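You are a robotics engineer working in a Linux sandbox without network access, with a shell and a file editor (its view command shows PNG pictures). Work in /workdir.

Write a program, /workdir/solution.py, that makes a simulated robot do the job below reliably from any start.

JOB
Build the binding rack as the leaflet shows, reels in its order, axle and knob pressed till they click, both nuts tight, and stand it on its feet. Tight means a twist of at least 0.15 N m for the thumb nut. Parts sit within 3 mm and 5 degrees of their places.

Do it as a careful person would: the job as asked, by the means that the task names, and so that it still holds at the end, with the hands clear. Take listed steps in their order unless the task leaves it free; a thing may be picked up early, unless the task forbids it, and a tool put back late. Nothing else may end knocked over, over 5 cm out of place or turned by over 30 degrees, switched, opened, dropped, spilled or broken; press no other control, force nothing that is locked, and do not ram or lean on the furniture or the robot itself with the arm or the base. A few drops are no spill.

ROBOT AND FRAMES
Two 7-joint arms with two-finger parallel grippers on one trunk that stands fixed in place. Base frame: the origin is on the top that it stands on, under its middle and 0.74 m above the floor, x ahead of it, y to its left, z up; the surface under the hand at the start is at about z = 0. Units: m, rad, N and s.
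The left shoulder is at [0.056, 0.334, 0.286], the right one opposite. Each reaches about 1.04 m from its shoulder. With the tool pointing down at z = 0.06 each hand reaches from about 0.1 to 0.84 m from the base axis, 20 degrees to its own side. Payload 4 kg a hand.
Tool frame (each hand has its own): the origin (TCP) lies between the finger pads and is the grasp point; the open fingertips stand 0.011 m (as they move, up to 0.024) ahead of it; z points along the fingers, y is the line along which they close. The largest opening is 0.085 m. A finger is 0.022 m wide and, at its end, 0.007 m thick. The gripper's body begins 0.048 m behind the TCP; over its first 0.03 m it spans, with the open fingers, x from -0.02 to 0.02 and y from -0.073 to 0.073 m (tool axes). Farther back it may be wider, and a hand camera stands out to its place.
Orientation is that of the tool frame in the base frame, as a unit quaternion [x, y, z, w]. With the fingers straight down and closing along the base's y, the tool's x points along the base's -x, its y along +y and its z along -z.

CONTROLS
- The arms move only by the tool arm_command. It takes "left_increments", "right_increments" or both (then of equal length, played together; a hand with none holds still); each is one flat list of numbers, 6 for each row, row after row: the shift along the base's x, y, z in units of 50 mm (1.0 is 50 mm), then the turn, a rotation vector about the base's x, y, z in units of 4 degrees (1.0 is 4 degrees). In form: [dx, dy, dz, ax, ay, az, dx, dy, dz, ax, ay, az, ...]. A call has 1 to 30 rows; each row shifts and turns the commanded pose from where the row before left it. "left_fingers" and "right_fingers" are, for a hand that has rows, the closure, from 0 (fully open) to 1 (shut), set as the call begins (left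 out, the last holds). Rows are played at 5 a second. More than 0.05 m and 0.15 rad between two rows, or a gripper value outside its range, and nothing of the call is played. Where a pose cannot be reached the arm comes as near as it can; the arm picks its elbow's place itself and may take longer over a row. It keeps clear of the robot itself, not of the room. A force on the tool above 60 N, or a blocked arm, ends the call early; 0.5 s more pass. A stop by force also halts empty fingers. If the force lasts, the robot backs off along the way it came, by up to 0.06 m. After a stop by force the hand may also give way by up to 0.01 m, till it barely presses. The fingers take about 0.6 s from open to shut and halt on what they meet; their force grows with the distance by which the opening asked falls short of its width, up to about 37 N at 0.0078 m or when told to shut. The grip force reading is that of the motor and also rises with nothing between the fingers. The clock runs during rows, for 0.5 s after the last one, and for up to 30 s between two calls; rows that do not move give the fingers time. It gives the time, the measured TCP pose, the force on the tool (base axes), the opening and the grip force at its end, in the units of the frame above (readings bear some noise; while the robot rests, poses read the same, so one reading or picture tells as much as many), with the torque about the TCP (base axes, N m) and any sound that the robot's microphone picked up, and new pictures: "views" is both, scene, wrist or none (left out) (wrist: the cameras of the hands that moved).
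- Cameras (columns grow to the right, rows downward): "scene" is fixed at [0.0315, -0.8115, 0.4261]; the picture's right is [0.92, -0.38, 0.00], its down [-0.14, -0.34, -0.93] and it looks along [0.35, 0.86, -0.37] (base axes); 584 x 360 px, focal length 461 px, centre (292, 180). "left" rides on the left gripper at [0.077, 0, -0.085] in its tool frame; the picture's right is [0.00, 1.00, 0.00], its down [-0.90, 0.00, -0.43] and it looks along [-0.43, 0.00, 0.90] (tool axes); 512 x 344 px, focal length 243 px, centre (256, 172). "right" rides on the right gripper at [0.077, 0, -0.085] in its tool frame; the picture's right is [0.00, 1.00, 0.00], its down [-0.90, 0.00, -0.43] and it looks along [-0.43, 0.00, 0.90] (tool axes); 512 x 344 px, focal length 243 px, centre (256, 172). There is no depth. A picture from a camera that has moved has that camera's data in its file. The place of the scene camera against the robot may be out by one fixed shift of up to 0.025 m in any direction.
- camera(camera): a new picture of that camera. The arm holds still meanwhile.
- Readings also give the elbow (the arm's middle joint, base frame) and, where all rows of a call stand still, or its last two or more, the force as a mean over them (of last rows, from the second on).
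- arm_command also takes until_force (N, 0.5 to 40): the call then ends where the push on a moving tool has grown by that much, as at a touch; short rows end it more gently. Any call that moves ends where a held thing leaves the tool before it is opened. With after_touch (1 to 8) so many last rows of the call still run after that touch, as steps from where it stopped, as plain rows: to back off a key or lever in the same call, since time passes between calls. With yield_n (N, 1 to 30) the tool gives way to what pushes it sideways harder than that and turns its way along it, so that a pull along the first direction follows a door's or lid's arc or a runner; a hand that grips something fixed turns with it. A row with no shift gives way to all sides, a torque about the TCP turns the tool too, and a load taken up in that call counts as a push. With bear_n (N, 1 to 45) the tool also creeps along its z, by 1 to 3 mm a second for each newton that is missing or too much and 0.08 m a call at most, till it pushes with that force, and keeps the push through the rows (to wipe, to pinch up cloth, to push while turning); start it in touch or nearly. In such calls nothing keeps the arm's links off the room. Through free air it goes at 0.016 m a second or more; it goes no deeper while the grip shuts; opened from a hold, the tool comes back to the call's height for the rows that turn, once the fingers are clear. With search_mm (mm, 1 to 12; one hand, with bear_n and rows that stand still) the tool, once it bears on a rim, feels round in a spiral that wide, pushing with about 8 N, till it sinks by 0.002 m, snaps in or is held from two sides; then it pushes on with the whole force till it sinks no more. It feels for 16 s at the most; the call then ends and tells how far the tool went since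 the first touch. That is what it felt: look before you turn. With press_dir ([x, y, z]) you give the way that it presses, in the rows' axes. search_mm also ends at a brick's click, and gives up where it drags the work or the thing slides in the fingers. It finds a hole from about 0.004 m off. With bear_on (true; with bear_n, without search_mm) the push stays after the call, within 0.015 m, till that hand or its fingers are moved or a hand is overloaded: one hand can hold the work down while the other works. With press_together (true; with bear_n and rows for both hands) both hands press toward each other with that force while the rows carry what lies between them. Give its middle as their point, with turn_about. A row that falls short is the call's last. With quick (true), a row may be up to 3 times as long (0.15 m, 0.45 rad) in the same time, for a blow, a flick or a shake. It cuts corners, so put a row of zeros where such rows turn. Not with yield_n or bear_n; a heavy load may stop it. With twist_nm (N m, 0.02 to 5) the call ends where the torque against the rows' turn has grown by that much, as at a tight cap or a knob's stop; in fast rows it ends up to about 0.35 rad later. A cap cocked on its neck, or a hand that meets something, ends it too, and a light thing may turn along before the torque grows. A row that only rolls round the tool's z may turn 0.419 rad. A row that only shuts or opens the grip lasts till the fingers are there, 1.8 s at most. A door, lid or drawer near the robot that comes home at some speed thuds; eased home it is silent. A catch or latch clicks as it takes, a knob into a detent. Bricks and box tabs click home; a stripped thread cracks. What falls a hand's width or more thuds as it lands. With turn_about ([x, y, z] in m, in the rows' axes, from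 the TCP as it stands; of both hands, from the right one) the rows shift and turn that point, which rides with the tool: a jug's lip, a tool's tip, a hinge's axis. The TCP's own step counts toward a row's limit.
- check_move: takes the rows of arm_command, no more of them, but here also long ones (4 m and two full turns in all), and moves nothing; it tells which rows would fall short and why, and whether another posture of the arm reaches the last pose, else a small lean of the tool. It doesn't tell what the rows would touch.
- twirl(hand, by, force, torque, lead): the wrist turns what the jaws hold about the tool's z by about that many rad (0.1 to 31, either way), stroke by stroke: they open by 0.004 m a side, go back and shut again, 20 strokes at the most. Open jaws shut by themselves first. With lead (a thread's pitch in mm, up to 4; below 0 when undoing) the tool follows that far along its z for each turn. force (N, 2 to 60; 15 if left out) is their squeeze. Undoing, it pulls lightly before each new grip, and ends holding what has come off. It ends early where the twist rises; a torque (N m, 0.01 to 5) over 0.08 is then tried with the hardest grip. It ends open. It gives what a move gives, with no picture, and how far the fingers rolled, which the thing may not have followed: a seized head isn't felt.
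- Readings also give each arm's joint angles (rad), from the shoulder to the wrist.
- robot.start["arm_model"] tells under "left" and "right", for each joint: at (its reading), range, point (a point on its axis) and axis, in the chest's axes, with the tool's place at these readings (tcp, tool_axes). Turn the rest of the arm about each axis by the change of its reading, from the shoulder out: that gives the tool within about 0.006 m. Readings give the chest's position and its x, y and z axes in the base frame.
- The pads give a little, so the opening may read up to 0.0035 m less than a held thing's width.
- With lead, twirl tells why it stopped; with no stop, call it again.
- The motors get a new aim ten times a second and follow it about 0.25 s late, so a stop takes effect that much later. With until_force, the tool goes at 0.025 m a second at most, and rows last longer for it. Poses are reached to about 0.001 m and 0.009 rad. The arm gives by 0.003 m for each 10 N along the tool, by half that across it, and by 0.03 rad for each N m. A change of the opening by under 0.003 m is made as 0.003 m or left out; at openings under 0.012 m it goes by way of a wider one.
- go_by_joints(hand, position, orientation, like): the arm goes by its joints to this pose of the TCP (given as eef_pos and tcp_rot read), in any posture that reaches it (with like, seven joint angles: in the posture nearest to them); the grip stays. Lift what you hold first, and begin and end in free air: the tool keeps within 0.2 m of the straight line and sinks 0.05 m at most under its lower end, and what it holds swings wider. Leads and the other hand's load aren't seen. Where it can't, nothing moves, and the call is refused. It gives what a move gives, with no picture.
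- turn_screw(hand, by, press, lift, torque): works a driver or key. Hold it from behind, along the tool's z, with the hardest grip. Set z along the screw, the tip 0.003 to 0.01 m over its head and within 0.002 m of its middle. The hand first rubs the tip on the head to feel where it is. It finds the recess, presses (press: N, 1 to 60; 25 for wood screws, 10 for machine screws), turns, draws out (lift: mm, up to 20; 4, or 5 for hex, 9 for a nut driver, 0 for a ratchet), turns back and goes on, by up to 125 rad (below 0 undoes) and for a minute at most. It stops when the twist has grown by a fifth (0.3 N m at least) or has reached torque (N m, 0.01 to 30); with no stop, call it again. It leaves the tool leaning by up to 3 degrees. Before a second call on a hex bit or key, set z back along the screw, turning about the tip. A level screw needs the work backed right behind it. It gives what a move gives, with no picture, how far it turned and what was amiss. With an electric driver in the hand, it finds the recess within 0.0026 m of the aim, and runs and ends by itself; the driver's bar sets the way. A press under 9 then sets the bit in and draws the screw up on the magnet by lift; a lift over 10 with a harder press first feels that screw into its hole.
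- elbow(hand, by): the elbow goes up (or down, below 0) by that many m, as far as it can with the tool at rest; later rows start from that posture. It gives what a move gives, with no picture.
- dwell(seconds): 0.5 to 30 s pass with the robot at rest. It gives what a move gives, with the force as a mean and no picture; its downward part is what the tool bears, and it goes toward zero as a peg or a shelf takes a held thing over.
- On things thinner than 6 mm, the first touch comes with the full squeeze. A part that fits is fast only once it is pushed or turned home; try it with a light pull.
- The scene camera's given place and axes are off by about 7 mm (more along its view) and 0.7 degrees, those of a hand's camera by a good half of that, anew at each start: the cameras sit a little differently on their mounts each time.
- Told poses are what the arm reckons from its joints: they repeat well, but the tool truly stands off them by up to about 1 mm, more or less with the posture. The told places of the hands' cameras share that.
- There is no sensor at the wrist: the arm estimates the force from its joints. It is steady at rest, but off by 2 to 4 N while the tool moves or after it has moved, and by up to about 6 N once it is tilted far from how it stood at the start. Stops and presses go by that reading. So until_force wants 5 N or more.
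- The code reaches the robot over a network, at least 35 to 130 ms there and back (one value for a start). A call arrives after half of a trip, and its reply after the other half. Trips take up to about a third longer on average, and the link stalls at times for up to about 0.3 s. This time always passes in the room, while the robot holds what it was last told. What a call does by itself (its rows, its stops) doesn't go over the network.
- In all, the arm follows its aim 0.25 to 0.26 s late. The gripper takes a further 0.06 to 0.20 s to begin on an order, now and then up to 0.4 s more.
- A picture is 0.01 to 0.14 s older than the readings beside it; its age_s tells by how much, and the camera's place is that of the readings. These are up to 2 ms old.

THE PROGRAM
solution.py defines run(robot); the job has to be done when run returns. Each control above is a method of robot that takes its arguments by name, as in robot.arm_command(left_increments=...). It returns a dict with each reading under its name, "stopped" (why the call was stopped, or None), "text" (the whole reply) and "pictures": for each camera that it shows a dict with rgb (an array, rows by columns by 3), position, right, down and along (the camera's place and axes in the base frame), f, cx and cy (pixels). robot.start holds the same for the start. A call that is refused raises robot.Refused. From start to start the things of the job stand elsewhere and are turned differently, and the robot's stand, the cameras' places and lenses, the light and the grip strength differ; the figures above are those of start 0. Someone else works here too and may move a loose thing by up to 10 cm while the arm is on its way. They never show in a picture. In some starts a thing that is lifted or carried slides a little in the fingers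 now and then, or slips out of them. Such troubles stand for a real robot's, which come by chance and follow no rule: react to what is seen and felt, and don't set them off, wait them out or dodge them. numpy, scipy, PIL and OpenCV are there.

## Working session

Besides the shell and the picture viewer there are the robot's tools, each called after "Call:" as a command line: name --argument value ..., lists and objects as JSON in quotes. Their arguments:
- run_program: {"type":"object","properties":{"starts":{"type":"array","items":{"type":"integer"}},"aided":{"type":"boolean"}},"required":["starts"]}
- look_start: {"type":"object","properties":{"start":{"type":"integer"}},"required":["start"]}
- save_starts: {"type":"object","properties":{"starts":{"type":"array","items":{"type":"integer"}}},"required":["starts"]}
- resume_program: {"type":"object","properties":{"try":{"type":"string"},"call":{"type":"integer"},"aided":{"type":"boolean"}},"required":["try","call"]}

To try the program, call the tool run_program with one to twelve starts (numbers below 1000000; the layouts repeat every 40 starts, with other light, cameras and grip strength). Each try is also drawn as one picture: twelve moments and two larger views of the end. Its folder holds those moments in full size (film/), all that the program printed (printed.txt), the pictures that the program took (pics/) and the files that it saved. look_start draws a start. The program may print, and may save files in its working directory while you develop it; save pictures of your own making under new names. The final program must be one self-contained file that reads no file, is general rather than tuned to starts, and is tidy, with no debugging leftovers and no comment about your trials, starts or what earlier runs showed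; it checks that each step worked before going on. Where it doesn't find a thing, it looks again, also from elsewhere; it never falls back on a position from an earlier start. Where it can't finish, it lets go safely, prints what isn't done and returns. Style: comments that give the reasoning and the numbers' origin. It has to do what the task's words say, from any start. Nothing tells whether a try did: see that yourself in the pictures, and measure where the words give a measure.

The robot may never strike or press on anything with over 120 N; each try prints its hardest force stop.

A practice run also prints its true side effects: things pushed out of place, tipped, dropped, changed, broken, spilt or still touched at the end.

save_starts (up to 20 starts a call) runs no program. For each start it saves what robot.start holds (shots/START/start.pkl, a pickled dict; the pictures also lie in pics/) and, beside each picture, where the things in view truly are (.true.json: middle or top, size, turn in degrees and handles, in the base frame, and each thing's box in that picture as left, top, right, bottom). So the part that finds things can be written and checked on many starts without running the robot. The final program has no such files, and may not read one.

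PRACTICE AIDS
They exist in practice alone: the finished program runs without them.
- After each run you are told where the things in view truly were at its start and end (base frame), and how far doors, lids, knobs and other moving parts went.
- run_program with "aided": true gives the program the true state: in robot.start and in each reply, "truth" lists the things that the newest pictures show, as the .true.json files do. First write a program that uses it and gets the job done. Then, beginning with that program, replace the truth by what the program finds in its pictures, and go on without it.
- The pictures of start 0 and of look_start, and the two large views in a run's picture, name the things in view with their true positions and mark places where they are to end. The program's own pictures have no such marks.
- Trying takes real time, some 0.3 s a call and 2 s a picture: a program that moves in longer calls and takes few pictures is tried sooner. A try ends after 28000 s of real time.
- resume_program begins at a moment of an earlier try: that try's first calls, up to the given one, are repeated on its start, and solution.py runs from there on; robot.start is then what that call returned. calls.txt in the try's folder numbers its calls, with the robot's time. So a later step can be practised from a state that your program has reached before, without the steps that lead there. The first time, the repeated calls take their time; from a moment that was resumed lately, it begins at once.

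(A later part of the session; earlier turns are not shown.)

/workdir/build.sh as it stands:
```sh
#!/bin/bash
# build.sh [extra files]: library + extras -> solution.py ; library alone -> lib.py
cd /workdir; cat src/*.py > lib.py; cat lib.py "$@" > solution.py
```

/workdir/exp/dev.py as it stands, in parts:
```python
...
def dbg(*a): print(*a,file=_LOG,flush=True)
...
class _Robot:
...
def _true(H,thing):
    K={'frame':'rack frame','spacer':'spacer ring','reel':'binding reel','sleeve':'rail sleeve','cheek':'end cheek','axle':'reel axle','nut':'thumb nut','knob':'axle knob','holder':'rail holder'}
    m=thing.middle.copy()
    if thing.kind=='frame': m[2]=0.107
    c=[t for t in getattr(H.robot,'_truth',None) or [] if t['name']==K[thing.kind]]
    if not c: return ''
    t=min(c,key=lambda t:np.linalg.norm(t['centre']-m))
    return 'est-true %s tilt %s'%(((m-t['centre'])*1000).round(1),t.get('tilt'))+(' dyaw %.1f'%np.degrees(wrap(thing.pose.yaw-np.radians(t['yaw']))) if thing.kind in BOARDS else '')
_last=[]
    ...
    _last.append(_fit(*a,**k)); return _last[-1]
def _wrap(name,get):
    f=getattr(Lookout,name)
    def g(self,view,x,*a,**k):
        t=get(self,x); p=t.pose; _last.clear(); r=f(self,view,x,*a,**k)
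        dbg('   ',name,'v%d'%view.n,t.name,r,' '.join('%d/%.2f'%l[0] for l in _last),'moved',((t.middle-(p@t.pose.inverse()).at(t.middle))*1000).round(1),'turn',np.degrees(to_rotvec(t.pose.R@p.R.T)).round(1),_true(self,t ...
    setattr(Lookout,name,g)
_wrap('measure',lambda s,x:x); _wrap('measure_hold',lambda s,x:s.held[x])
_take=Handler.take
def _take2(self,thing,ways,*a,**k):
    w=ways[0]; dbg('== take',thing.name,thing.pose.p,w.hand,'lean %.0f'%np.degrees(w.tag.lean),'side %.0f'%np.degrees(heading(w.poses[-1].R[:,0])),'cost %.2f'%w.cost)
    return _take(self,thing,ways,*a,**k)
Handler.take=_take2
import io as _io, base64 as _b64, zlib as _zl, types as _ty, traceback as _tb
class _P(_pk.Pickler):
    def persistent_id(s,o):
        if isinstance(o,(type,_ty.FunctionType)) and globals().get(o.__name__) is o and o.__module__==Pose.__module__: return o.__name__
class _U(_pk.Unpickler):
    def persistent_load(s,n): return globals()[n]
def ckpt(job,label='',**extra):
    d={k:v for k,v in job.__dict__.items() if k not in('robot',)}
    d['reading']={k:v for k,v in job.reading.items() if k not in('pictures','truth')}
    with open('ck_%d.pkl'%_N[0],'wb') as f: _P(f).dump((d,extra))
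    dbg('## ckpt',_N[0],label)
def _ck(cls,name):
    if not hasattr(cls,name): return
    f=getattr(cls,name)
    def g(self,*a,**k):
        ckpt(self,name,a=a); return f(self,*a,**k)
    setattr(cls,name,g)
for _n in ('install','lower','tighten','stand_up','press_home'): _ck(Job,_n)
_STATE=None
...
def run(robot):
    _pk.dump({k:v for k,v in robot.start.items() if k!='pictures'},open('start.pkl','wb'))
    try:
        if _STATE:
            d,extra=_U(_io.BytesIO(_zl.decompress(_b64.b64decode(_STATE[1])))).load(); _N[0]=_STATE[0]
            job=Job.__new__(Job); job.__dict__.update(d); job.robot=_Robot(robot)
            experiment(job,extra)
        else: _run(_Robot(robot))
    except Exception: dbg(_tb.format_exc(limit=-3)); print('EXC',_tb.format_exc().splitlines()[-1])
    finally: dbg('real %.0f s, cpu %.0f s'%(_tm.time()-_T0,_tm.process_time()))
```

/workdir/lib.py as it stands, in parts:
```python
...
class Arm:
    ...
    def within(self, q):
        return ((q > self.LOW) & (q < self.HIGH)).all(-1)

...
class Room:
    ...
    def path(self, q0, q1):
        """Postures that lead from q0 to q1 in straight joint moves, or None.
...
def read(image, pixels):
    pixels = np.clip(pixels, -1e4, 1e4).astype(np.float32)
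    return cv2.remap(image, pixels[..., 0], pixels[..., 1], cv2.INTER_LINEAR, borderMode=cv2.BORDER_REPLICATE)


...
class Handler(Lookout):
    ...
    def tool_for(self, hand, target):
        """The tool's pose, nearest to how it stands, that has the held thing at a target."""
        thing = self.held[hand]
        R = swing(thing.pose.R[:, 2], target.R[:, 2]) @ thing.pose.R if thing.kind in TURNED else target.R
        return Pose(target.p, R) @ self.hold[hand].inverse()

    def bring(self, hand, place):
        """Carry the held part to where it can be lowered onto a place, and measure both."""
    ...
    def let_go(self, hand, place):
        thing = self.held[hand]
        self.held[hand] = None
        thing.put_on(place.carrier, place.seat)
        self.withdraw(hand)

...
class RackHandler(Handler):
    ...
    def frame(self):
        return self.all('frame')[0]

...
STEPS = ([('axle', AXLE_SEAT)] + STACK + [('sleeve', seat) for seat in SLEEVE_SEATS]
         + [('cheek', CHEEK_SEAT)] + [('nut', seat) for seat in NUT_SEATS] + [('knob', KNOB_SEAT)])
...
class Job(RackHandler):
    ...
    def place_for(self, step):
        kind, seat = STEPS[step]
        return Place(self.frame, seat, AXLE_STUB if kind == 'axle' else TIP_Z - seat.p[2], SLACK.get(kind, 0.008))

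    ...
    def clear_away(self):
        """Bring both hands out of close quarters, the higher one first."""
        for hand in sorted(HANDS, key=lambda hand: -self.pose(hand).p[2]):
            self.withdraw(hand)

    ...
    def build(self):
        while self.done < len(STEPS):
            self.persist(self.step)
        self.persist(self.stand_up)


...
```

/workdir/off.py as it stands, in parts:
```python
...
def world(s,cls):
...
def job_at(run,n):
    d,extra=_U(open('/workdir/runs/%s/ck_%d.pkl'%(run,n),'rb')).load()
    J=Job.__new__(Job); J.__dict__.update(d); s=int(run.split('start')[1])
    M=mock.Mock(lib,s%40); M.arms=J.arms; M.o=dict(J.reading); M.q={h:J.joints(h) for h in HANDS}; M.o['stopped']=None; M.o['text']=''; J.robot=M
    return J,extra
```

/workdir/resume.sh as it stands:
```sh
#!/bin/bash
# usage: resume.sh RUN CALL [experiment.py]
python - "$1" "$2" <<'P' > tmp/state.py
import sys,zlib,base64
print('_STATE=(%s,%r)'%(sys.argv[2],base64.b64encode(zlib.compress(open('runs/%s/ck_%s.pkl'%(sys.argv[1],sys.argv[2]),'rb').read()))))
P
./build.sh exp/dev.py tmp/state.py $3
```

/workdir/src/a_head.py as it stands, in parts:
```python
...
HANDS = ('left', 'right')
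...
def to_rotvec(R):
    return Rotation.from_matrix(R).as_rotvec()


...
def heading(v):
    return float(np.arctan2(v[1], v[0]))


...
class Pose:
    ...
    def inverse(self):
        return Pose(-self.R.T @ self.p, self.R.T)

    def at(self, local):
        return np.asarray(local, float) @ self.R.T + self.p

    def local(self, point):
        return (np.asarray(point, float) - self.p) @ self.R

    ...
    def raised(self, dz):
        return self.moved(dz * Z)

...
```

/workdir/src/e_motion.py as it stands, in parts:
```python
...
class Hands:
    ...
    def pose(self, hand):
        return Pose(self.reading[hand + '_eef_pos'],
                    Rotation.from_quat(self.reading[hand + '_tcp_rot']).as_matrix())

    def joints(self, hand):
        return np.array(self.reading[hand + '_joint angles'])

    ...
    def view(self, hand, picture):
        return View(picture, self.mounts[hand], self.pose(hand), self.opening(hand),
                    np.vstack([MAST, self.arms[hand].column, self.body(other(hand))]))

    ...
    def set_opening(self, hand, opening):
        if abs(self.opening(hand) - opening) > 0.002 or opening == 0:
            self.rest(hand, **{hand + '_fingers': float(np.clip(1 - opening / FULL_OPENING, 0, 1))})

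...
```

```bash
cd /workdir && cat src/j_rack.py src/k_job.py; cat mock.py off.py
```

```text
# ------------------------------------------------------------------- handling the rack itself
# Seats on the frame. The axle's collar ends 3 mm over the board; a spacer and a reel add 40 mm.
AXLE_SEAT = Pose((BOARD - AXLE_STUB) * Z)
SPACER_SEATS = [Pose((BOARD + COLLAR_H + 0.04 * k) * Z) for k in range(5)]
REEL_SEATS = [seat.raised(TURNED['spacer'][1]) for seat in SPACER_SEATS[:4]]
SLEEVE_SEATS = [Pose(rod + (BOARD + k * TURNED['sleeve'][1]) * Z) for k in (0, 1) for rod in RODS]
CHEEK_SEAT = Pose((BOARD + 2 * TURNED['sleeve'][1]) * Z)
NUT_SEATS = [Pose(rod + CHEEK_SEAT.p + BOARD * Z) for rod in RODS]
KNOB_SEAT = CHEEK_SEAT.raised(BOARD)
TWIST = 0.25     # N m; the job asks for 0.15, and the torque reading is unsure by 0.1


def side_grips(kind, point, headings, leans, **options):
    """Grips on the rack by a hand that leans over to one of these headings (degrees)."""
    return [Grip(kind, lean, point, toward + 180 * (lean < 0), **options) for toward in headings for lean in leans]


# Grips in the frame's own axes. A reel is held from the stem's side, a sleeve from outside.
REEL_GRIPS = [grip for seat in REEL_SEATS[1:3]
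              for grip in side_grips('reel', seat.p, range(0, 181, 20), (55, 68, -55, -68), low=0.001)]
SLEEVE_GRIPS = [side_grips('sleeve', rod + 0.05 * Z, range(first, first + 161, 20), (55, 68, -55, -68), low=0.01)
                for rod, first in zip(RODS, (130, -110))]
BAR_GRIPS = [grip for sign in (-1, 1) for grip in side_grips(
    'frame', (0.06 * sign, RODS[0, 1], 0), [90 - 90 * sign], (38, 48, -62), width=BAR_TOP - FOOT)]
STEM_GRIPS = side_grips('frame', (0, -0.01, 0), [90], (0, 20, 40, -20, -40, -60), width=2 * STEM_HALF)
# The finished rack hangs level from the middle of its end cheek.
TOP_GRIPS = [Grip('cheek', lean, CHEEK_SEAT.p - 0.035 * Y, side, 2 * STEM_HALF)
             for lean in (0, 20, -20) for side in (90, -90)]


def tipped(pose, degrees):
    """The rack's pose when it is tipped over its feet's edge; at 90 it stands on them."""
    return pose @ Pose(FOOT * Y, turn(X, np.radians(degrees))) @ Pose(-FOOT * Y)


class RackHandler(Handler):
    """Holds, shifts and tips the frame with all that is on it, and turns the nuts."""

    @property
    def frame(self):
        return self.all('frame')[0]

    def route_ways(self, hand, grips, route):
        """Ways that come straight in to a grip, take the frame through some poses, and go out again."""
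        options = []
        for grip in grips:
            out = grip.pose @ Pose(-0.11 * Z)
            options.append((0, [route[0] @ out] + [pose @ grip.pose for pose in route] + [route[-1] @ out], grip))
        room = dict(opening=grips[0].opening, others=self.at_home(other(hand)))
        clear = self.room(hand, **room).line_clearance(*sample_lines([poses[:2] for _, poses, _ in options]))
        return self.ways(hand, [option for option, gap in zip(options, clear) if gap > 0],
                         without=self.frame, **room)

    def moves(self, grip_sets, route):
        """Ways of either hand to take the frame along a route, if nothing stands on that."""
        others = [self.fixtures, spheres_of(t for t in self.things if self.frame not in (t, t.carrier))]
        for a, b in zip(route, route[1:]):
            for share in np.linspace(0, 1, 2 + int(np.dot(a.distance(b), (1, 0.15)) / 0.02))[1:]:
                with supposing(self.frame, a.toward(b, share)):
                    places = spheres_of([self.frame])[:, :2]
                    if room_taken(self.frame, others, 0.002) or (places > self.corner - 0.02).any() \
                            or (places < self.corner - (BENCH_DEPTH, BENCH_WIDTH) + 0.05).any():
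                        return []
        return sorted((way for hand in HANDS for grips in grip_sets for way in self.route_ways(hand, grips, route)),
                      key=lambda way: way.cost)

    def grasp_rack(self, way):
        """From the start of a way, measure the rack and close the fingers on it."""
        hand, grip, expected = way.hand, way.tag, self.frame.pose
        self.measure(self.look(hand), self.frame)
        if np.dot(self.frame.pose.distance(expected), (1, 0.1)) > 0.012:
            raise Trouble('the frame has been moved')
        at = self.frame.pose @ grip.pose
        self.way_out[hand] = grip.opening, 0, at @ Pose(-0.11 * Z)
        self.move(hand, at @ Pose(-0.06 * Z))
        if self.move(hand, at, step=0.005, touch=TOUCH + 3):
            self.frame.lost = True
            raise Trouble('the fingers met something at the frame')
        self.settle(hand, at)
        self.close_on(hand, self.frame, grip)

    def move_rack(self, ways):
        """Take the frame along its route by the best way that a path leads to; False if none."""
        way = next(filter(None, (self.approach([way]) for way in ways[:6])), None)
        if not way:
            return False
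        hand, grip = way.hand, way.tag
        self.grasp_rack(way)
        self.held[hand], self.hold[hand] = self.frame, grip.pose.inverse()
        # The rack's small correction since the planning applies to its whole route.
        correction = self.pose(hand) @ way.poses[1].inverse()
        correction = lying(flat(correction.p), correction.yaw)
        try:
            for pose in way.poses[2:-2]:
                self.move(hand, correction @ pose, step=0.01)
            self.move(hand, (correction @ way.poses[-2]).raised(0.002), step=0.01)
            self.move(hand, self.pose(hand).raised(-0.006), step=0.002, touch=TOUCH + 3)
        except Trouble:
            self.frame.lost = True
            raise
        finally:
            self.held[hand] = None
            self.way_out[hand] = grip.opening, 0, self.pose(hand) @ Pose(-0.11 * Z)
        self.frame.pose = correction @ way.poses[-2] @ grip.pose.inverse()
        self.withdraw(hand)
        self.measure(self.look(hand), self.frame)
        return True

    def shifts(self, pose, lift):
        """Ways to bring the lying frame to a pose: just clear of the bench with lift, else sliding."""
        start = self.frame.pose
        if lift:
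            route = [start] + [start.toward(pose, share).raised(0.006) for share in (0, 0.5, 1)] + [pose]
            return self.moves([TOP_GRIPS], route)
        return self.moves([BAR_GRIPS] + [STEM_GRIPS] * (not self.frame.riders), [start, pose])

    def tippings(self):
        return self.moves([REEL_GRIPS], [tipped(self.frame.pose, degrees) for degrees in range(0, 91, 15)])

    def screw_plans(self, nut):
        """(cost, way to hold the rack, ways to turn the nut with the other hand), the best first.

        On its own the rack turns along before a nut is tight. A hold on a reel or on the
        other rod keeps it back. A stroke of three quarters of a turn is best: what the nut
        sits off the pads' middle then lies across them, and the next grip takes it out.
        """
        grip, plans, options = Grip('nut', 0), [], []
        for stroke, spin in itertools.product((4.6, 3.1, 1.6), spins('nut')[::2]):
            at = nut.pose @ spin @ grip.pose
            rolled = [at @ lying(0 * Z, stroke * k / 3) for k in range(4)]
            options.append((0.5 * (4.6 - stroke), [at.raised(0.05)] + rolled, stroke))
        far_rod = int(np.linalg.norm(nut.seat.p[:2] - RODS[:, :2], axis=1).argmax())
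        for hand in HANDS:
            holds = [way for grips in (REEL_GRIPS, SLEEVE_GRIPS[far_rod])
                     for way in self.route_ways(hand, grips, [self.frame.pose])]
            tried = []
            for hold in sorted(holds, key=lambda way: way.cost):
                if len(tried) < 5 and all(np.linalg.norm(hold.poses[0].p - p) > 0.06 for p in tried):
                    tried.append(hold.poses[0].p)
                    body = self.arms[hand].body(hold.q_end, hold.tag.opening) + [0, 0, 0, 0.01]
                    turns = self.ways(other(hand), options, opening=grip.opening, mate=self.frame, others=body)
                    plans += [(hold.cost + way.cost, hold, turns) for way in turns[:1]]
        return sorted(plans, key=lambda plan: plan[0])

    def screw(self, nut, plans):
        """Turn a nut down and tighten it by the best plan that paths lead to; False if none."""
        grip = Grip('nut', 0)
        for _, hold, turns in plans[:4]:
            if not self.approach([hold]):
                continue
            self.grasp_rack(hold)
            hand = other(hold.hand)
            self.set_opening(hand, grip.opening)
            way = self.reach(turns)
            if way:
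                self.measure(self.look(hand), self.frame)
                at = Pose(nut.pose.at(grip.pose.p), way.poses[1].R)
                self.way_out[hand] = grip.opening, way.poses[0].p[2], way.poses[0]
                if self.move(hand, at, step=0.005, touch=TOUCH + 3):
                    raise Trouble('the fingers met something at the nut')
                self.turn_tight(hand, nut, grip, at, way.tag)
                self.withdraw(hand)
                self.go_home(hand)
            self.withdraw(hold.hand)
            if way:
                return True
        return False

    def turn_tight(self, hand, nut, grip, at, stroke):
        """Turn a nut in strokes till it twice resists, the second time from a fresh grip and slowly.

        It has a little over six turns to go. Each stroke begins and ends at the pose at.
        """
        turned, resisted = 0.0, False
        while turned < 9 * 2 * np.pi:
            self.settle(hand, at)
            self.close_on(hand, nut, grip)
            # A light push makes the thread catch, and leaves room for the nut's way down.
            self.rows(hand, [[0, 0, -0.0015, 0, 0, 0]])
            stopped = self.roll(hand, *((0.8, 0.04) if resisted else (stroke, 0.4)), twist_nm=TWIST)
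            rolled = (at.yaw - self.pose(hand).yaw + 0.1) % (2 * np.pi) - 0.1
            self.set_opening(hand, grip.opening)
            self.roll(hand, -rolled)
            if stopped and 'torque' not in stopped:
                raise Trouble(f'the {hand} hand was {stopped}')
            if stopped and resisted:
                return
            turned, resisted = turned + rolled, bool(stopped)
        raise Trouble('the nut turns and turns without getting tight')


# ---------------------------------------------------------------------------------- the job
STACK = [('spacer', SPACER_SEATS[0])] + [
    step for k in range(4) for step in (('reel', REEL_SEATS[k]), ('spacer', SPACER_SEATS[k + 1]))]
STEPS = ([('axle', AXLE_SEAT)] + STACK + [('sleeve', seat) for seat in SLEEVE_SEATS]
         + [('cheek', CHEEK_SEAT)] + [('nut', seat) for seat in NUT_SEATS] + [('knob', KNOB_SEAT)])
THREAD = 0.019           # length of a rod's thread, at whose end a part can rest on the shank
# How far over its seat a part may stop and be let go. A nut sinks 6 mm before its thread
# catches. The cheek has to be past the rods' shoulders, 8 mm over its seat.
SLACK = {'axle': 0.008, 'cheek': 0.004, 'nut': 0.0095, 'knob': 0.0095}
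TRIES = 8


class Job(RackHandler):
    def __init__(self, robot):
        super().__init__(robot)
        self.done = 0            # steps of STEPS that are finished
        self.fast = set()        # parts that have clicked home or are tight

    def place_for(self, step):
        kind, seat = STEPS[step]
        return Place(self.frame, seat, AXLE_STUB if kind == 'axle' else TIP_Z - seat.p[2], SLACK.get(kind, 0.008))

    def parts_for(self, step):
        kind, seat = STEPS[step]
        colour = self.order[REEL_SEATS.index(seat)] if kind == 'reel' else None
        return [part for part in self.all(kind) if part.colour == colour and part not in self.frame.riders[:step]]

    def find_lost(self):
        """Find what is astray. A part may have slid down its shaft or back into the holder."""
        for thing in sorted((t for t in self.things if t.lost), key=lambda t: t.carrier is not None):
            places = [(thing.carrier, thing.seat)] if thing.carrier or thing.pose.p[2] < 0.002 else []
            if thing is self.frame:
                pose = thing.pose
                degrees = np.degrees(np.arccos(np.clip(pose.R[2, 2], -1, 1)))
                places = [(None, tipped(pose, end - degrees)) for end in (0, 90)]
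                places = [(None, p.raised(z - p.p[2])) for (_, p), z in zip(places, (0, -FOOT))]
            elif thing.kind in TURNED or thing.kind == 'cheek':
                seats = [(self.all('holder')[0], seat) for kind, seat in HOLDER_SEATS if kind == thing.kind]
                if self.done < len(STEPS) and thing in self.parts_for(self.done):
                    seat = STEPS[self.done][1]
                    seats += [(self.frame, seat)]
                    seats += [(self.frame, Pose(flat(seat.p) + (TIP_Z - THREAD) * Z))] * (thing.kind == 'sleeve')
                places += [(carrier, seat) for carrier, seat in seats
                           if np.hypot(*(carrier.pose.at(seat.p) - thing.pose.p)[:2]) < 0.02]
            self.find(thing, places)

    def make_room(self, wanted, things):
        """Move one of these things to where wanted() finds a way."""
        far_off = Pose((-2, 0, 0))
        for k, thing in enumerate(things):
            if k and thing is not self.frame:
                # A mere neighbour is only worth moving if it is in the way.
                with supposing(thing, far_off):
                    if not wanted():
                        continue
            for pose in self.free_poses(thing)[:60 if thing.kind in BOARDS else 6]:
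                place = Place(None, pose)
                ways = self.shifts(pose, self.done == len(STEPS)) if thing is self.frame \
                    else self.plans([thing], place)
                with supposing(thing, pose):
                    if not (ways and wanted()):
                        continue
                if thing is self.frame:
                    if self.move_rack(ways):
                        return
                elif hand := self.fetch(ways):
                    self.lower(hand, place)
                    return self.let_go(hand, place)
        raise Trouble(f'the hands cannot get at the {things[0].name} as they need to')

    def neighbours(self, things):
        """The loose things near these, the nearest first."""
        loose = {t: min(np.linalg.norm(flat(t.middle - thing.middle)) for thing in things) for t in self.things
                 if t.carrier is None and t.kind not in ('leaflet', 'holder', 'axle') and t not in things}
        return sorted((t for t in loose if loose[t] < 0.3), key=loose.get)

    def install(self):
        """Put the next part on."""
        place, parts = self.place_for(self.done), self.parts_for(self.done)
        if any(part.seat is place.seat for part in parts):
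            return
        hand = next((hand for hand in HANDS if self.held[hand] in parts), None)
        for _ in range(3):
            hand = hand or self.fetch(self.plans(parts, place))
            if hand:
                self.lower(hand, place)
                if parts[0].kind == 'axle' and self.press(hand):
                    self.fast.add(parts[0])
                return self.let_go(hand, place)
            loose = [part for part in parts if part.carrier is None]
            self.make_room(lambda: self.plans(parts, place),
                           loose[:1] + [self.frame] + self.neighbours(loose[:1] + [self.frame]))
        raise Trouble(f'the {parts[0].name} cannot be taken as its seat requires')

    def press_home(self, part):
        """Press on a part's top with shut fingertips till it clicks."""
        top = part.pose.at((0, 0, part.height)) + (finger_reach(0) + 0.025) * Z
        ways = []
        for hand in HANDS:
            poses = [Pose(top, tool_axes(side)) for side in np.radians(np.arange(0, 360, 30))]
            ways += self.ways(hand, [(0, [pose.raised(0.03), pose.raised(-0.025)], None) for pose in poses],
                              opening=0.0, mate=self.frame, others=self.at_home(other(hand)))
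        for way in sorted(ways, key=lambda way: way.cost)[:6]:
            hand = way.hand
            self.go_home(other(hand))
            if self.reach([way]):
                self.measure(self.look(hand), self.frame)
                self.set_opening(hand, 0)
                self.way_out[hand] = 0, way.poses[0].p[2], way.poses[0]
                self.settle(hand, Pose(flat(part.pose.p) + top[2] * Z, way.poses[0].R))
                self.heard.clear()
                touched = self.move(hand, self.pose(hand).raised(-0.032), step=0.004, touch=TOUCH)
                if not (touched and (self.clicked() or self.press(hand))):
                    raise Trouble(f'the {part.name} did not click')
                self.withdraw(hand)
                return
        raise Trouble(f'no free way leads to the top of the {part.name}')

    def tighten(self, nut):
        for _ in range(3):
            if self.screw(nut, self.screw_plans(nut)):
                return
            self.make_room(lambda: self.screw_plans(nut), [self.frame] + self.neighbours([self.frame]))
        raise Trouble('the hands find no room to tighten a nut')

    def step(self):
        """Put the next part on, and make it fast if it is one of those."""
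        self.install()
        part = self.frame.riders[self.done]
        if part not in self.fast and part.kind in ('axle', 'knob', 'nut'):
            (self.tighten if part.kind == 'nut' else self.press_home)(part)
            self.fast.add(part)
        self.done += 1

    def stand_up(self):
        """Tip the rack onto its feet, first turning it to where an arm can do that with ease."""
        def easy():
            return [way for way in self.tippings() if way.cost < 1.5]

        for _ in range(3):
            if self.frame.fallen or self.move_rack(easy()):
                return
            self.make_room(easy, [self.frame])
        raise Trouble('the hands find no room to stand the rack up')

    def clear_away(self):
        """Bring both hands out of close quarters, the higher one first."""
        for hand in sorted(HANDS, key=lambda hand: -self.pose(hand).p[2]):
            self.withdraw(hand)

    def persist(self, task):
        """Do a task; after each mishap sort things out and go at it again."""
        for attempt in range(TRIES):
            try:
                self.clear_away()
                self.find_lost()
                # A part that has twice failed to go on is gripped anew.
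                for hand in HANDS:
                    if self.held[hand] and attempt % 3 == 2:
                        self.put_down(hand)
                return task()
            except (Trouble, self.robot.Refused) as mishap:
                print('Mishap:', mishap)
        raise Trouble('that did not get better with more tries')

    def build(self):
        while self.done < len(STEPS):
            self.persist(self.step)
        self.persist(self.stand_up)


def run(robot):
    job = Job(robot)
    job.survey()
    job.build()


"""Kinematic stand-in for the robot, for dry runs of the planner."""
import sys, numpy as np, pickle, os
sys.path.insert(0,'/workdir')
from tools import load
from scipy.spatial.transform import Rotation
class Mock:
    class Refused(Exception): pass
    def __init__(s,S,n):
        s.S=S; s.start=load(n); s.arms={h:S.Arm(s.start,h) for h in S.HANDS}; s.o=dict(s.start); s.o['text']=''
        s.q={h:np.array(s.start[h+'_joint angles']) for h in S.HANDS}
    def rd(s):
        s.o=dict(s.o)
        for h in s.q:
            _,_,p,R=s.arms[h].forward(s.q[h]); s.o[h+'_eef_pos']=list(p.round(4)); s.o[h+'_tcp_rot']=Rotation.from_matrix(R).as_quat(); s.o[h+'_joint angles']=s.q[h]
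        return s.o
    def go_by_joints(s,hand,position,orientation,like):
        s.o['t']+=0.8+np.abs(s.q[hand]-like).max()/0.35; s.q[hand]=np.array(like); return s.rd()
    def arm_command(s,**k):
        for h in s.q:
            if h+'_fingers' in k: s.o[h+'_gripper_width']=0.085*(1-k[h+'_fingers'])
            _,_,p,R=s.arms[h].forward(s.q[h])
            for r in np.reshape(k.get(h+'_increments',[]),(-1,6)):
                p=p+r[:3]*0.05; R=Rotation.from_rotvec(r[3:]*np.radians(4)).as_matrix()@R; s.o['t']+=0.2
                s.q[h]=s.arms[h].follow(s.q[h][None],p[None],R[None])[0][0]
        return s.rd()
    def camera(s,camera): return {'pictures':s.start['pictures']}
import sys; sys.path.insert(0,'/workdir')
from tools import *
from lib import *
import lib, time
np.set_printoptions(precision=4,suppress=True,linewidth=170)
def views_of(d, calibrated=False):
    mounts={h:np.zeros(6) for h in HANDS}; V=[]
    D=dumps(d+'/views.pkl')
    for i,r in enumerate(D):
        h=r['hand'] or HANDS[i%2]
        v=View(r['picture'],r['mount'] if calibrated else mounts[h],Pose(r['p'],r['R']),r['opening'],r['parts']); v.hand=h; v.rec=r; V.append(v)
    return V,mounts
SURV={int(d.split('start')[1]):d for d in sorted(glob.glob('/workdir/runs/009_*')+glob.glob('/workdir/runs/010_*'))}
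KIND={'rack frame':'frame','spacer ring':'spacer','binding reel':'reel','rail sleeve':'sleeve','end cheek':'cheek','reel axle':'axle','thumb nut':'nut','axle knob':'knob'}
def true_things(tr):
    T=[]
    for t in tr:
        k=KIND.get(t['name'])
        if not k: continue
        P=lying([*t['centre'][:2],t['foot_top_z'][0]],np.radians(t['yaw']))
        if k in('frame','cheek'): P=P@Pose((0,0.033,0))
        T.append(Thing(k,P))
    return T
def draw(v,things,k=3,crop=None,scene=None):
    im=cv2.resize(v.rgb,None,fx=k,fy=k,interpolation=cv2.INTER_CUBIC)
    for t in things:
        if t.kind=='leaflet': p=t.balls()[:,:3]; s=v.sees(p)
        else:
            p=t.outline(v.camera.p)[0]
            s=v.sees(p,np.vstack([o.balls() for o in (scene or things) if o is not t and o is not t.carrier]+[np.zeros((0,4))]))
        for u,ok in zip((v.project(p)+0.5)*k-0.5,s):
            if abs(u).max()<5000: cv2.circle(im,(int(round(u[0])),int(round(u[1]))),1,(0,255,0) if ok else (255,0,0),-1)
    return im
import mock
def world(s,cls):
    c,T=pickle.load(open('/workdir/tmp/worlds.pkl','rb'))[s]
    J=cls(mock.Mock(lib,s)); J.corner=c; J.floor=0.0
    J.things=[Thing(k,Pose(p,R),col) for k,col,p,R in T]
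    h=J.all('holder')[0]
    for t in J.all('axle')+J.all('sleeve'): t.put_on(h,h.pose.inverse()@t.pose)
    J.order=list(REEL_HUES)
    J.find_homes()
    return J
import io
class _U(pickle.Unpickler):
    def persistent_load(s,n): return getattr(lib,n)
def job_at(run,n):
    d,extra=_U(open('/workdir/runs/%s/ck_%d.pkl'%(run,n),'rb')).load()
    J=Job.__new__(Job); J.__dict__.update(d); s=int(run.split('start')[1])
    M=mock.Mock(lib,s%40); M.arms=J.arms; M.o=dict(J.reading); M.q={h:J.joints(h) for h in HANDS}; M.o['stopped']=None; M.o['text']=''; J.robot=M
    return J,extra
```

```bash
cd /workdir && python - <<'P'
s=open('exp/dev.py').read()
a=s.index("def _wrap(name,get):"); b=s.index("import io as _io")
s=s[:a]+'''def _wrap(name,get):
    f=getattr(Lookout,name)
    def g(self,view,x,*a,**k):
        t=get(self,x); p=t.pose; _last.clear(); r='LOST'
        try: r=f(self,view,x,*a,**k); return r
        finally: dbg('   ',name,'v%d'%view.n,t.name,r,' '.join('%d/%.2f'%l[0] for l in _last),'moved',((t.middle-(p@t.pose.inverse()).at(t.middle))*1000).round(1),'turn',np.degrees(to_rotvec(t.pose.R@p.R.T)).round(1),_true(self,t))
    setattr(Lookout,name,g)
_wrap('measure',lambda s,x:x); _wrap('measure_hold',lambda s,x:s.held[x])
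def _trace(cls,name,before=None,after=None):
    f=getattr(cls,name)
    def g(self,*a,**k):
        if before: dbg('==',name,*before(self,*a,**k))
        c=_tm.process_time(); r=f(self,*a,**k)
        if after: dbg('   ',name,'->',*after(self,r,*a,**k),'cpu %.0f'%(_tm.process_time()-c))
        return r
    setattr(cls,name,g)
_trace(Handler,'take',lambda s,t,w:(t.name,t.pose.p,w.hand,'lean %.0f'%np.degrees(w.tag.lean),'side %.0f'%np.degrees(heading(w.poses[-1].R[:,0])),'cost %.2f'%w.cost))
_trace(Handler,'feel_in',lambda s,h,top:('SHORT',s.held[h].name,s.held[h].pose.p,top),lambda s,r,h,top:(r,s.held[h].pose.p))
_trace(Handler,'lower',None,lambda s,r,h,pl:(s.held[h].name,'off seat',((s.held[h].pose.p-pl.pose.p)*1000).round(1)))
_trace(Handler,'put_down',lambda s,h:(h,s.held[h].name))
_trace(Lookout,'find',lambda s,t,pl:(t.name,t.pose.p,len(pl)),lambda s,r,t,pl:(t.pose.p,'fallen' if t.fallen else '',t.carrier and t.carrier.name,_true(s,t)))
_trace(RackHandler,'grasp_rack',lambda s,w:(w.hand,'lean %.0f'%np.degrees(w.tag.lean),w.tag.pose.p,'cost %.2f'%w.cost,'route',len(w.poses),'frame',s.frame.pose.p,'yaw %.0f'%np.degrees(s.frame.pose.yaw)))
_trace(Job,'make_room',lambda s,w,th:([t.name for t in th],),lambda s,r,w,th:())
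_trace(RackHandler,'screw_plans',None,lambda s,r,n:([(round(c,2),h.hand,t[0].tag) for c,h,t in r[:4]],))
_print=print
def print(*a): _print(*a); dbg('PRINT',*a)
'''+s[b:]
s=s.replace('''    def persistent_id(s,o):
''','''    def persistent_id(s,o):
        if isinstance(o,Pose):
            for k,(_,seat) in enumerate(STEPS):
                if o is seat: return 'STEP%d'%k
''').replace("    def persistent_load(s,n): return globals()[n]","    def persistent_load(s,n): return STEPS[int(n[4:])][1] if n.startswith('STEP') else globals()[n]")
s=s.replace("ckpt(self,name,a=a); return","ckpt(self,name+' %d'%self.done); return")
s=s.replace("('install','lower','tighten','stand_up','press_home')","('step','lower','tighten','stand_up','press_home','find_lost_')")
s=s.replace("job.__dict__.update(d); job.robot=_Robot(robot)","""job.__dict__.update(d); job.robot=_Robot(robot)
            if not hasattr(job,'done'):
                job.done=len(job.frame.riders); job.fast=set(job.frame.riders[:1]); job.way_out=dict.fromkeys(HANDS)
                for k,r in enumerate(job.frame.riders): r.seat=STEPS[k][1]""")
open('exp/dev.py','w').write(s)
P
sed -i 's/def persistent_load(s,n): return getattr(lib,n)/def persistent_load(s,n): return STEPS[int(n[4:])][1] if n.startswith("STEP") else getattr(lib,n)/' off.py
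./build.sh exp/dev.py && cat tmp/t5.py && time ./py tmp/t5.py; ls runs | tail -8; ls runs/019_start2 | head -30; ls exp
```

```text
from off import *
W={}
for s in SURV:
    V,M=views_of(SURV[s]); c=np.array(find_corner(V)); t0=time.process_time()
    st=pickle.load(open(SURV[s]+'/start.pkl','rb')); RP=np.vstack([MAST]+[Arm(st,h).column for h in HANDS])
    T=identify(V,c,RP)
    if T is None: print(s,'FAIL'); continue
    tr=true_things(V[-1].rec['truth'])
    err=[min(np.linalg.norm((t.pose.p-a.pose.p)[:2]) for t in T if t.kind==a.kind)*1000 for a in tr]
    print(s,''.join(t.kind[0] for t in T),np.round(err,1),'%.2f'%min(support(V,t,T) for t in T if t.kind in SMALL_PARTS),'%.1fs'%(time.process_time()-t0))
    W[s]=(c,[(t.kind,t.colour,t.pose.p,t.pose.R) for t in T])
pickle.dump(W,open('tmp/worlds.pkl','wb'))
0 lrrrfhrcasssssssssnnk [1.1 0.7 0.7 1.3 1.1 1.2 0.6 0.9 0.8 1.4 0.8 0.5 1.  0.7 1.4 1.2] 0.93 5.0s
10 lcrrrrhfasssssssssnnk [0.4 0.3 1.4 1.  1.  0.8 0.7 1.1 1.5 1.2 0.1 0.6 0.3 0.4 0.3 0.3] 0.84 5.1s
1 lrcrhfrrasssssssssnnk [0.7 1.7 0.6 0.9 0.2 0.5 0.6 0.3 0.4 0.6 0.3 0.9 0.6 0.3 1.4 0.7] 0.82 5.1s
12 lcrrhrfrasssssssssnnk [1.2 0.8 0.9 0.9 2.3 0.8 1.5 0.9 1.3 0.8 0.6 1.2 1.1 0.9 0.9 0.6] 0.88 5.1s
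13 lrrrrfchasssssssssnnk [0.5 0.5 0.4 0.5 1.1 0.2 0.8 0.4 0.9 0.2 1.5 1.4 1.3 1.1 1.1 1.8] 0.90 5.1s
14 lcrrrhrfasssssssssnnk [0.  0.4 0.8 0.9 0.1 0.7 0.9 0.1 0.6 0.3 0.6 0.7 0.9 0.9 0.5 0.6] 0.91 5.2s
17 lcrrhrfrasssssssssnnk [0.6 0.1 0.7 0.6 0.2 0.5 0.9 0.7 0.9 0.3 0.3 0.3 0.2 0.3 0.3 0.4] 0.89 5.1s
2 lrrrfrchasssssssssnnk [1.1 1.5 0.8 0.9 0.3 1.3 1.2 1.2 1.3 1.  0.5 0.5 0.8 0.6 1.  0.9] 0.87 5.2s
22 lrrrrfchasssssssssnnk [0.6 0.8 0.4 0.6 0.5 0.6 0.1 0.3 0.4 0.4 0.8 0.1 0.4 0.7 0.5 0.5] 0.83 5.2s
3 lrhrcrfrasssssssssnnk [0.5 0.9 0.5 0.4 0.3 0.3 0.4 0.3 0.1 0.5 0.7 0.6 0.9 0.7 0.9 1. ] 0.90 5.2s
4 lhcrrrfrasssssssssnnk [0.7 1.  0.5 0.2 0.9 0.9 1.1 0.6 0.4 0.8 1.1 0.3 0.5 0.9 0.7 0.2] 0.84 5.1s
6 lfrhrrcrasssssssssnnk [1.1 1.1 1.2 0.8 1.1 1.  1.4 1.3 0.2 1.  0.4 1.  0.7 0.4 1.1 0.8] 0.87 5.1s
7 lrrrfrchasssssssssnnk [1.8 1.1 1.4 1.7 1.4 1.5 2.1 1.4 2.1 1.4 2.5 2.4 2.3 2.3 2.2 2.6] 0.62 4.9s
9 lhcrfrrrasssssssssnnk [0.3 0.7 0.3 0.7 1.5 1.4 1.2 1.6 0.6 1.4 1.1 0.7 1.  0.7 0.8 0.7] 0.86 5.1s
017_start14
017_start2
017_start3
017_start4
018_start2
019_start2
020_start2
021_start2
calls.txt
ck_526.pkl
ck_539.pkl
ck_558.pkl
ck_572.pkl
ck_593.pkl
ck_612.pkl
ck_623.pkl
dev.txt
film
film.png
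pics
printed.txt
solution.py
start.pkl
views.pkl
base.py
cal.py
dev.py
e1.py
e2.py
e20.py
e21.py
e22.py
e3.py
e4.py
e5.py
e6.py
kin.py
x.py
real	1m15.132s
user	1m14.506s
sys	0m0.985s
```

```bash
cd /workdir && cat > tmp/dry.py <<'P'
from off import *
import sys
class Dry(Job):
    log=[]
    def look(s,h): return None
    def measure(s,v,t): return True
    def measure_hold(s,v,h): pass
    def call(s,c,**k):
        s.reading=getattr(s.robot,c)(**k)
        for h,t in s.held.items():
            if t is not None: t.pose=s.pose(h)@s.hold[h]
        return None
    def close_on(s,h,t,g): s.set_opening(h,g.width); t.gripped=g.width
    def move(s,h,goal,step=0.02,touch=None):
        if touch and s.held[h] is not None and s.held[h].kind=='frame': goal=goal.raised(0.004)
        super().move(h,goal,step); 
        q=s.joints(h)
        if not s.arms[h].within(q*0.98): s.log.append('LIMIT %s'%q.round(2))
        return False
    def lower(s,h,pl):
        s.bring(h,pl); s.move(h,s.tool_for(h,pl.pose).raised(pl.rise+0.012)); s.move(h,s.tool_for(h,pl.pose))
    def press(s,h): return True
    def press_home(s,p): pass
    def turn_tight(s,h,n,g,at,stroke): s.log.append('turn %s %.1f'%(h[0],stroke))
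    def take(s,t,w): s.log.append('%s:%s%.0f/%.1f'%(t.kind[:2],w.hand[0],np.degrees(w.tag.lean),w.cost)); super().take(t,w)
    def grasp_rack(s,w): s.log.append('RACK:%s%.0f/%.1f[%d]@%.2f,%.2f,%.0f'%(w.hand[0],np.degrees(w.tag.lean),w.cost,len(w.poses),*s.frame.pose.p[:2],np.degrees(s.frame.pose.yaw))); super().grasp_rack(w)
    def make_room(s,w,th):
        c=time.process_time(); s.log.append('ROOM(%s'%th[0].name)
        try: super().make_room(w,th)
        finally: s.log.append('%.0fs)'%(time.process_time()-c))
    def persist(s,task):
        s.clear_away(); task()
if __name__=='__main__':
  for s in map(int,sys.argv[1:]):
    J=world(s,Dry); J.log=[]; c=time.process_time()
    try: J.build(); r='OK'
    except Trouble as e: r='FAIL %s'%e
    print(s,r,'cpu %.0f t %.0f'%(time.process_time()-c,J.reading['t']),' '.join(J.log),flush=True)
P
cat py; (timeout 550 ./py tmp/dry.py 0 1 2 > tmp/d1.txt 2>&1 &) ; timeout 550 ./py tmp/dry.py 3 4 6 ; sleep 5; cat tmp/d1.txt
```

```text
#!/bin/bash
cd /workdir; PYTHONPATH=/workdir:$PYTHONPATH OMP_NUM_THREADS=1 OPENBLAS_NUM_THREADS=1 exec python "$@"
3 OK cpu 17 t 500 ax:l0/0.2 sp:l38/0.6 re:l38/0.5 sp:l38/0.5 re:l38/1.1 sp:l38/0.5 re:l38/0.3 sp:l38/0.8 re:l38/0.4 sp:l38/1.3 sl:l38/0.2 sl:l38/0.2 sl:l38/0.2 sl:l38/0.2 ch:l25/0.3 nu:l0/0.5 RACK:r55/0.4[3]@0.34,0.19,-8 turn l 4.6 nu:l38/0.2 RACK:r55/0.5[3]@0.34,0.19,-8 turn l 4.6 kn:l0/1.2 RACK:l68/0.8[9]@0.34,0.19,-8
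4 OK cpu 18 t 529 ax:l0/0.2 sp:l38/0.4 re:l38/1.3 sp:l38/0.7 re:l38/1.4 sp:l38/0.7 re:l38/0.2 sp:l38/0.8 re:l38/0.7 sp:r38/0.2 sl:l38/0.3 sl:l38/0.2 sl:l38/0.2 sl:l38/0.2 ch:l25/0.8 nu:l0/0.2 RACK:r55/0.3[3]@0.38,0.17,-10 turn l 4.6 nu:l38/0.2 RACK:r55/0.4[3]@0.38,0.17,-10 turn l 4.6 kn:l0/0.5 RACK:l68/0.6[9]@0.38,0.17,-10
6 FAIL the hands cannot get at the frame as they need to cpu 17 t 233 ax:l20/0.2 sp:l38/0.2 re:l38/1.2 sp:l38/0.1 re:l38/1.0 sp:l38/0.2 re:l38/0.7 sp:l38/1.2 re:l38/0.2 sp:l38/1.8 ROOM(frame 9s)
0 OK cpu 31 t 517 ax:l0/0.3 sp:r38/0.2 re:r38/0.4 sp:r38/0.2 re:r38/0.2 sp:r38/0.3 re:r38/0.3 sp:r38/0.4 re:r38/0.4 sp:r38/0.5 sl:l38/0.3 sl:l38/0.1 sl:l38/0.1 sl:l38/0.1 ch:l25/0.2 nu:l0/0.5 RACK:l55/0.4[3]@0.26,0.07,92 turn r 4.6 nu:l38/0.2 RACK:r55/0.3[3]@0.26,0.07,92 turn l 4.6 kn:r0/0.4 ROOM(frame RACK:l20/0.3[7]@0.26,0.07,92 14s) RACK:l68/1.2[9]@0.30,0.07,-45
```

```bash
cd /workdir && cat tmp/d1.txt; ps aux | grep dry | head -3; grep -n "ckpt" runs/019_start2/dev.txt; tail -12 runs/019_start2/dev.txt | cut -c1-220; cat exp/e22.py
```

```text
0 OK cpu 31 t 517 ax:l0/0.3 sp:r38/0.2 re:r38/0.4 sp:r38/0.2 re:r38/0.2 sp:r38/0.3 re:r38/0.3 sp:r38/0.4 re:r38/0.4 sp:r38/0.5 sl:l38/0.3 sl:l38/0.1 sl:l38/0.1 sl:l38/0.1 ch:l25/0.2 nu:l0/0.5 RACK:l55/0.4[3]@0.26,0.07,92 turn r 4.6 nu:l38/0.2 RACK:r55/0.3[3]@0.26,0.07,92 turn l 4.6 kn:r0/0.4 ROOM(frame RACK:l20/0.3[7]@0.26,0.07,92 14s) RACK:l68/1.2[9]@0.30,0.07,-45
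1 FAIL the spacer cannot be taken as its seat requires cpu 44 t 278 ax:l0/0.3 sp:l38/0.3 re:l38/0.2 sp:l38/0.2 re:r38/0.2 sp:r38/0.8 re:r38/1.4 sp:r38/2.4 re:r38/0.2 ROOM(spacer RACK:r38/1.3[4]@0.34,0.10,-173 12s) ROOM(spacer RACK:r38/1.3[4]@0.28,0.07,180 11s) ROOM(spacer RACK:r38/1.3[4]@0.28,0.07,180 11s)
agent     5043  0.0  0.0   7696  3252 ?        S    09:03   0:00 timeout 550 ./py tmp/dry.py 0 1 2
agent     5065  0.0  0.0   4320  2652 ?        S    09:04   0:00 grep dry
1:## ckpt 526 install
13:## ckpt 539 lower
27:## ckpt 558 install
40:## ckpt 572 lower
55:## ckpt 593 install
71:## ckpt 612 lower
79:## ckpt 623 on tip
135:    ckpt(self,name,a=a); return f(self,*a,**k)
Traceback (most recent call last):
  File "solution.py", line 1606, in build
    self.install([t for t in self.all(kind) if t.carrier is not self.frame and t.colour == colour], seat)
    ~~~~~~~~~~~~^^^^^^^^^^^^^^^^^^^^^^^^^^^^^^^^^^^^^^^^^^^^^^^^^^^^^^^^^^^^^^^^^^^^^^^^^^^^^^^^^^^^^^^^^
  File "solution.py", line 1689, in g
    ckpt(self,name,a=a); return f(self,*a,**k)
                                ~^^^^^^^^^^^^^
  File "solution.py", line 1591, in install
    raise Trouble('stop')
<run_path>.Trouble: stop

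real 824 s, cpu 3 s
def experiment(job,extra):
    hand=extra['hand']; thing=job.held[hand]
    R=job.pose(hand).R
    def foot_to(p,**k): return job.move(hand,Pose(job.pose(hand).p+p-thing.pose.p,job.pose(hand).R),**k)
    def show(l): dbg('SHOW',l,(thing.pose.p-job.frame.pose.p)*1000,job.force(hand),job.opening(hand),job.heard); job.heard.clear()
    foot_to(job.frame.pose.p+0.025*Z-0.02*flat(R[:,0]))
    view=job.look(hand); job.measure_hold(view,hand); job.measure(view,job.frame)
    foot_to(job.frame.pose.p+0.019*Z); job.rest(hand)
    job.rows(hand,[[0,0,-0.003,0,0,0]]*8,until_force=7); show('touch')
    for k in range(14):
        job.rows(hand,[[0,0,-0.0015,0,0,0],[0]*6]); show(k)
    job.look(hand)
    job.rows(hand,[[0,0,0.002,0,0,0]]*5); show('up')
    job.held[hand]=None
    job.set_opening(hand,0.016); show('open')
    job.rows(hand,[[0,0,-0.004,0,0,0]]*20,until_force=7); dbg('PALM',job.pose(hand).p)
    job.look(hand)
    job.rest(hand,10,bear_n=40); dbg('BEAR',job.pose(hand).p,job.force(hand))
    job.rest(hand,3); dbg('REST',job.pose(hand).p,job.force(hand))
    for k in range(4):
        job.rows(hand,[[0,0,0.005,0,0,0],[0]*6]); dbg('UP5',job.pose(hand).p,job.force(hand))
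    job.rows(hand,[[0,0,0.02,0,0,0]]*5); job.look(hand)
```

```bash
cd /workdir && sed -n 55,82p runs/019_start2/dev.txt | cut -c1-220; cat > exp/x1.py <<'P'
def experiment(job,extra):
    hand='left'; thing=job.held[hand]
    job.done=15
    job.way_out[hand]=(0.04,job.pose(hand).p[2]+0.02,job.pose(hand).raised(0.05))
    job.let_go(hand,job.place_for(15))
    job.build()
P
python - <<'P'
import sys; sys.path.insert(0,'/workdir')
from off import *
J,e=job_at('019_start2',623)
print(e,[(r.kind,r.seat.p) for r in J.frame.riders],J.held['left'].pose.p,J.frame.pose.local(J.held['left'].pose.p),STEPS[15][1].p)
P
```

```text
## ckpt 593 install
== take nut [0.5528 0.3304 0.    ] left lean 0 side -15 cost 0.21
  594 t804 arm_c l 1 {'left_fingers': 0.53} [0.3532 0.0639 0.2803] F [ 2.  -0.5 -2.3] w 0.0403  
  595 t807 go_by l   [0.4823 0.1626 0.2414] F [-0.1 -1.1 -1.6] w 0.0403 dq 0.01 
  596 t809 go_by l   [0.5525 0.3308 0.157 ] F [ 1.  -0.5 -0.8] w 0.0403 dq 0.01 
    measure v598 nut True 29/0.79 29/0.69 29/0.72 moved [ 0.6 -0.5 -0. ] turn [0. 0. 0.] est-true [ 0.4 -0.1 -0.5] tilt 0
  599 t811 arm_c l 7  [0.5533 0.3304 0.072 ] F [ 0.6  0.5 -0.9] w 0.0403  
    measure v601 nut True 29/0.79 29/0.83 29/0.76 moved [-0.   0.2 -0. ] turn [-0.  0.  0.] est-true [ 0.3  0.1 -0.5] tilt 0
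  602 t814 arm_c l 4  [0.5535 0.3297 0.0395] F [ 1.6 -0.2  0.1] w 0.0403  
  603 t815 arm_c l 6 {'until_force': 10.0} [0.5538 0.3297 0.0269] F [ 0.1 -0.3  0.8] w 0.0403  
  604 t816 arm_c l 3  [0.5535 0.3301 0.0266] F [ 0.9  0.2 -0.6] w 0.0403  
  606 t818 arm_c l 2  [0.5522 0.3304 0.0281] F [ 1.  -0.2 -1.2] w 0.0403  
  608 t820 arm_c l 2  [0.5537 0.3302 0.0274] F [ 1.3  0.5 -1.1] w 0.0403  
  610 t822 arm_c l 1 {'left_fingers': 1.0} [0.5537 0.3302 0.0275] F [ 1.4  0.5 -0.7] w 0.0252  
  611 t824 arm_c l 6  [0.5535 0.3301 0.0723] F [ 1.  -0.5 -1.2] w 0.0252  
  612 t826 arm_c l 7  [0.5539 0.3297 0.1568] F [ 0.7 -0.2 -2.3] w 0.0252  
## ckpt 612 lower
  613 t828 go_by l   [0.3535 0.1335 0.2794] F [ 1.8 -0.5 -1.4] w 0.0252 dq 0.03 
    measure_hold v615 nut True 17/1.00 17/1.00 17/1.00 moved [-0.9  1.2 -2.3] turn [-0.1 -0.1 -0. ] est-true [-0.9  0.9 -1.9] tilt 1
    measure v615 frame True 15/0.93 15/0.93 15/0.93 moved [-0.1 -0.1 -0. ] turn [-0.  -0.  -0.4] est-true [-0.9 -0.4  0. ] tilt 0 dyaw 0.0
  616 t830 arm_c l 4  [0.3554 0.1332 0.2569] F [-0.2  0.6 -0.8] w 0.0252  
  619 t832 arm_c l 3  [0.3552 0.1329 0.2494] F [-0.7  0.9 -0.5] w 0.0252  
  623 t835 arm_c l 6 {'until_force': 7.0} [0.3555 0.1325 0.2413] F [-0.2  1.  -0.8] w 0.0239  ["stopped in row 4 (left hand): the force on the tool changed by as much as was asked; the commanded pose now lies on the row'
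SHORT nut 0.009532411822255588 0.012999999999999984
## ckpt 623 on tip
  627 t871 twirl l  {'by': 6.3, 'lead': 1.0, 'torque': 0.05} [0.3564 0.1343 0.2414] F [-1.  -0.2 -1.1] w 0.0372  ['fingers rolled: 6.301', 'strokes: 4']
t: 871.3
left_eef_pos: [0.3564, 0.1343, 0.2414]
{'hand': 'left', 'way': <lib.Way object at 0x7f8a788d74d0>, 'seat': <lib.Pose object at 0x7f8a780cb830>} [('axle', array([-0.   , -0.   ,  0.002])), ('spacer', array([0.   , 0.   , 0.017])), ('reel', array([0.   , 0.   , 0.027])), ('spacer', array([ 0.   , -0.   ,  0.057])), ('reel', array([ 0.   , -0.   ,  0.067])), ('spacer', array([ 0.   , -0.   ,  0.097])), ('reel', array([0.   , 0.   , 0.107])), ('spacer', array([0.   , 0.   , 0.137])), ('reel', array([ 0.   , -0.   ,  0.147])), ('spacer', array([0.   , 0.   , 0.177])), ('sleeve', array([-0.052, -0.074,  0.014])), ('sleeve', array([ 0.052, -0.074,  0.014])), ('sleeve', array([-0.052, -0.074,  0.101])), ('sleeve', array([ 0.052, -0.074,  0.101])), ('cheek', array([0.   , 0.   , 0.188]))] [0.3542 0.1339 0.2115] [-0.0517 -0.0738  0.2115] [-0.052 -0.074  0.202]
```

```bash
cd /workdir && cat > exp/x1.py <<'P'
def experiment(job,extra):
    job.move('left',job.pose('left').raised(0.03))
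    job.build()
P
./resume.sh 019_start2 623 exp/x1.py; cat tmp/d1.txt; (timeout 3000 ./py tmp/dry.py 7 9 10 12 13 14 17 22 > tmp/d2.txt 2>&1 &)
```

```text
0 OK cpu 31 t 517 ax:l0/0.3 sp:r38/0.2 re:r38/0.4 sp:r38/0.2 re:r38/0.2 sp:r38/0.3 re:r38/0.3 sp:r38/0.4 re:r38/0.4 sp:r38/0.5 sl:l38/0.3 sl:l38/0.1 sl:l38/0.1 sl:l38/0.1 ch:l25/0.2 nu:l0/0.5 RACK:l55/0.4[3]@0.26,0.07,92 turn r 4.6 nu:l38/0.2 RACK:r55/0.3[3]@0.26,0.07,92 turn l 4.6 kn:r0/0.4 ROOM(frame RACK:l20/0.3[7]@0.26,0.07,92 14s) RACK:l68/1.2[9]@0.30,0.07,-45
1 FAIL the spacer cannot be taken as its seat requires cpu 44 t 278 ax:l0/0.3 sp:l38/0.3 re:l38/0.2 sp:l38/0.2 re:r38/0.2 sp:r38/0.8 re:r38/1.4 sp:r38/2.4 re:r38/0.2 ROOM(spacer RACK:r38/1.3[4]@0.34,0.10,-173 12s) ROOM(spacer RACK:r38/1.3[4]@0.28,0.07,180 11s) ROOM(spacer RACK:r38/1.3[4]@0.28,0.07,180 11s)
2 OK cpu 22 t 494 ax:l0/0.3 sp:r38/0.2 re:r38/0.4 sp:r38/0.1 re:r38/0.2 sp:r38/0.2 re:r38/0.3 sp:r38/0.2 re:r38/0.2 sp:l0/2.0 sl:l38/0.3 sl:l38/0.2 sl:l38/0.2 sl:l38/0.2 ch:l25/0.2 nu:l0/0.2 RACK:r55/0.3[3]@0.42,0.09,-87 turn l 4.6 nu:l38/0.2 RACK:l55/0.1[3]@0.42,0.09,-87 turn r 4.6 kn:l0/0.4 ROOM(frame RACK:l0/0.1[7]@0.42,0.09,-87 5s) RACK:l68/1.0[9]@0.38,0.07,-45
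```

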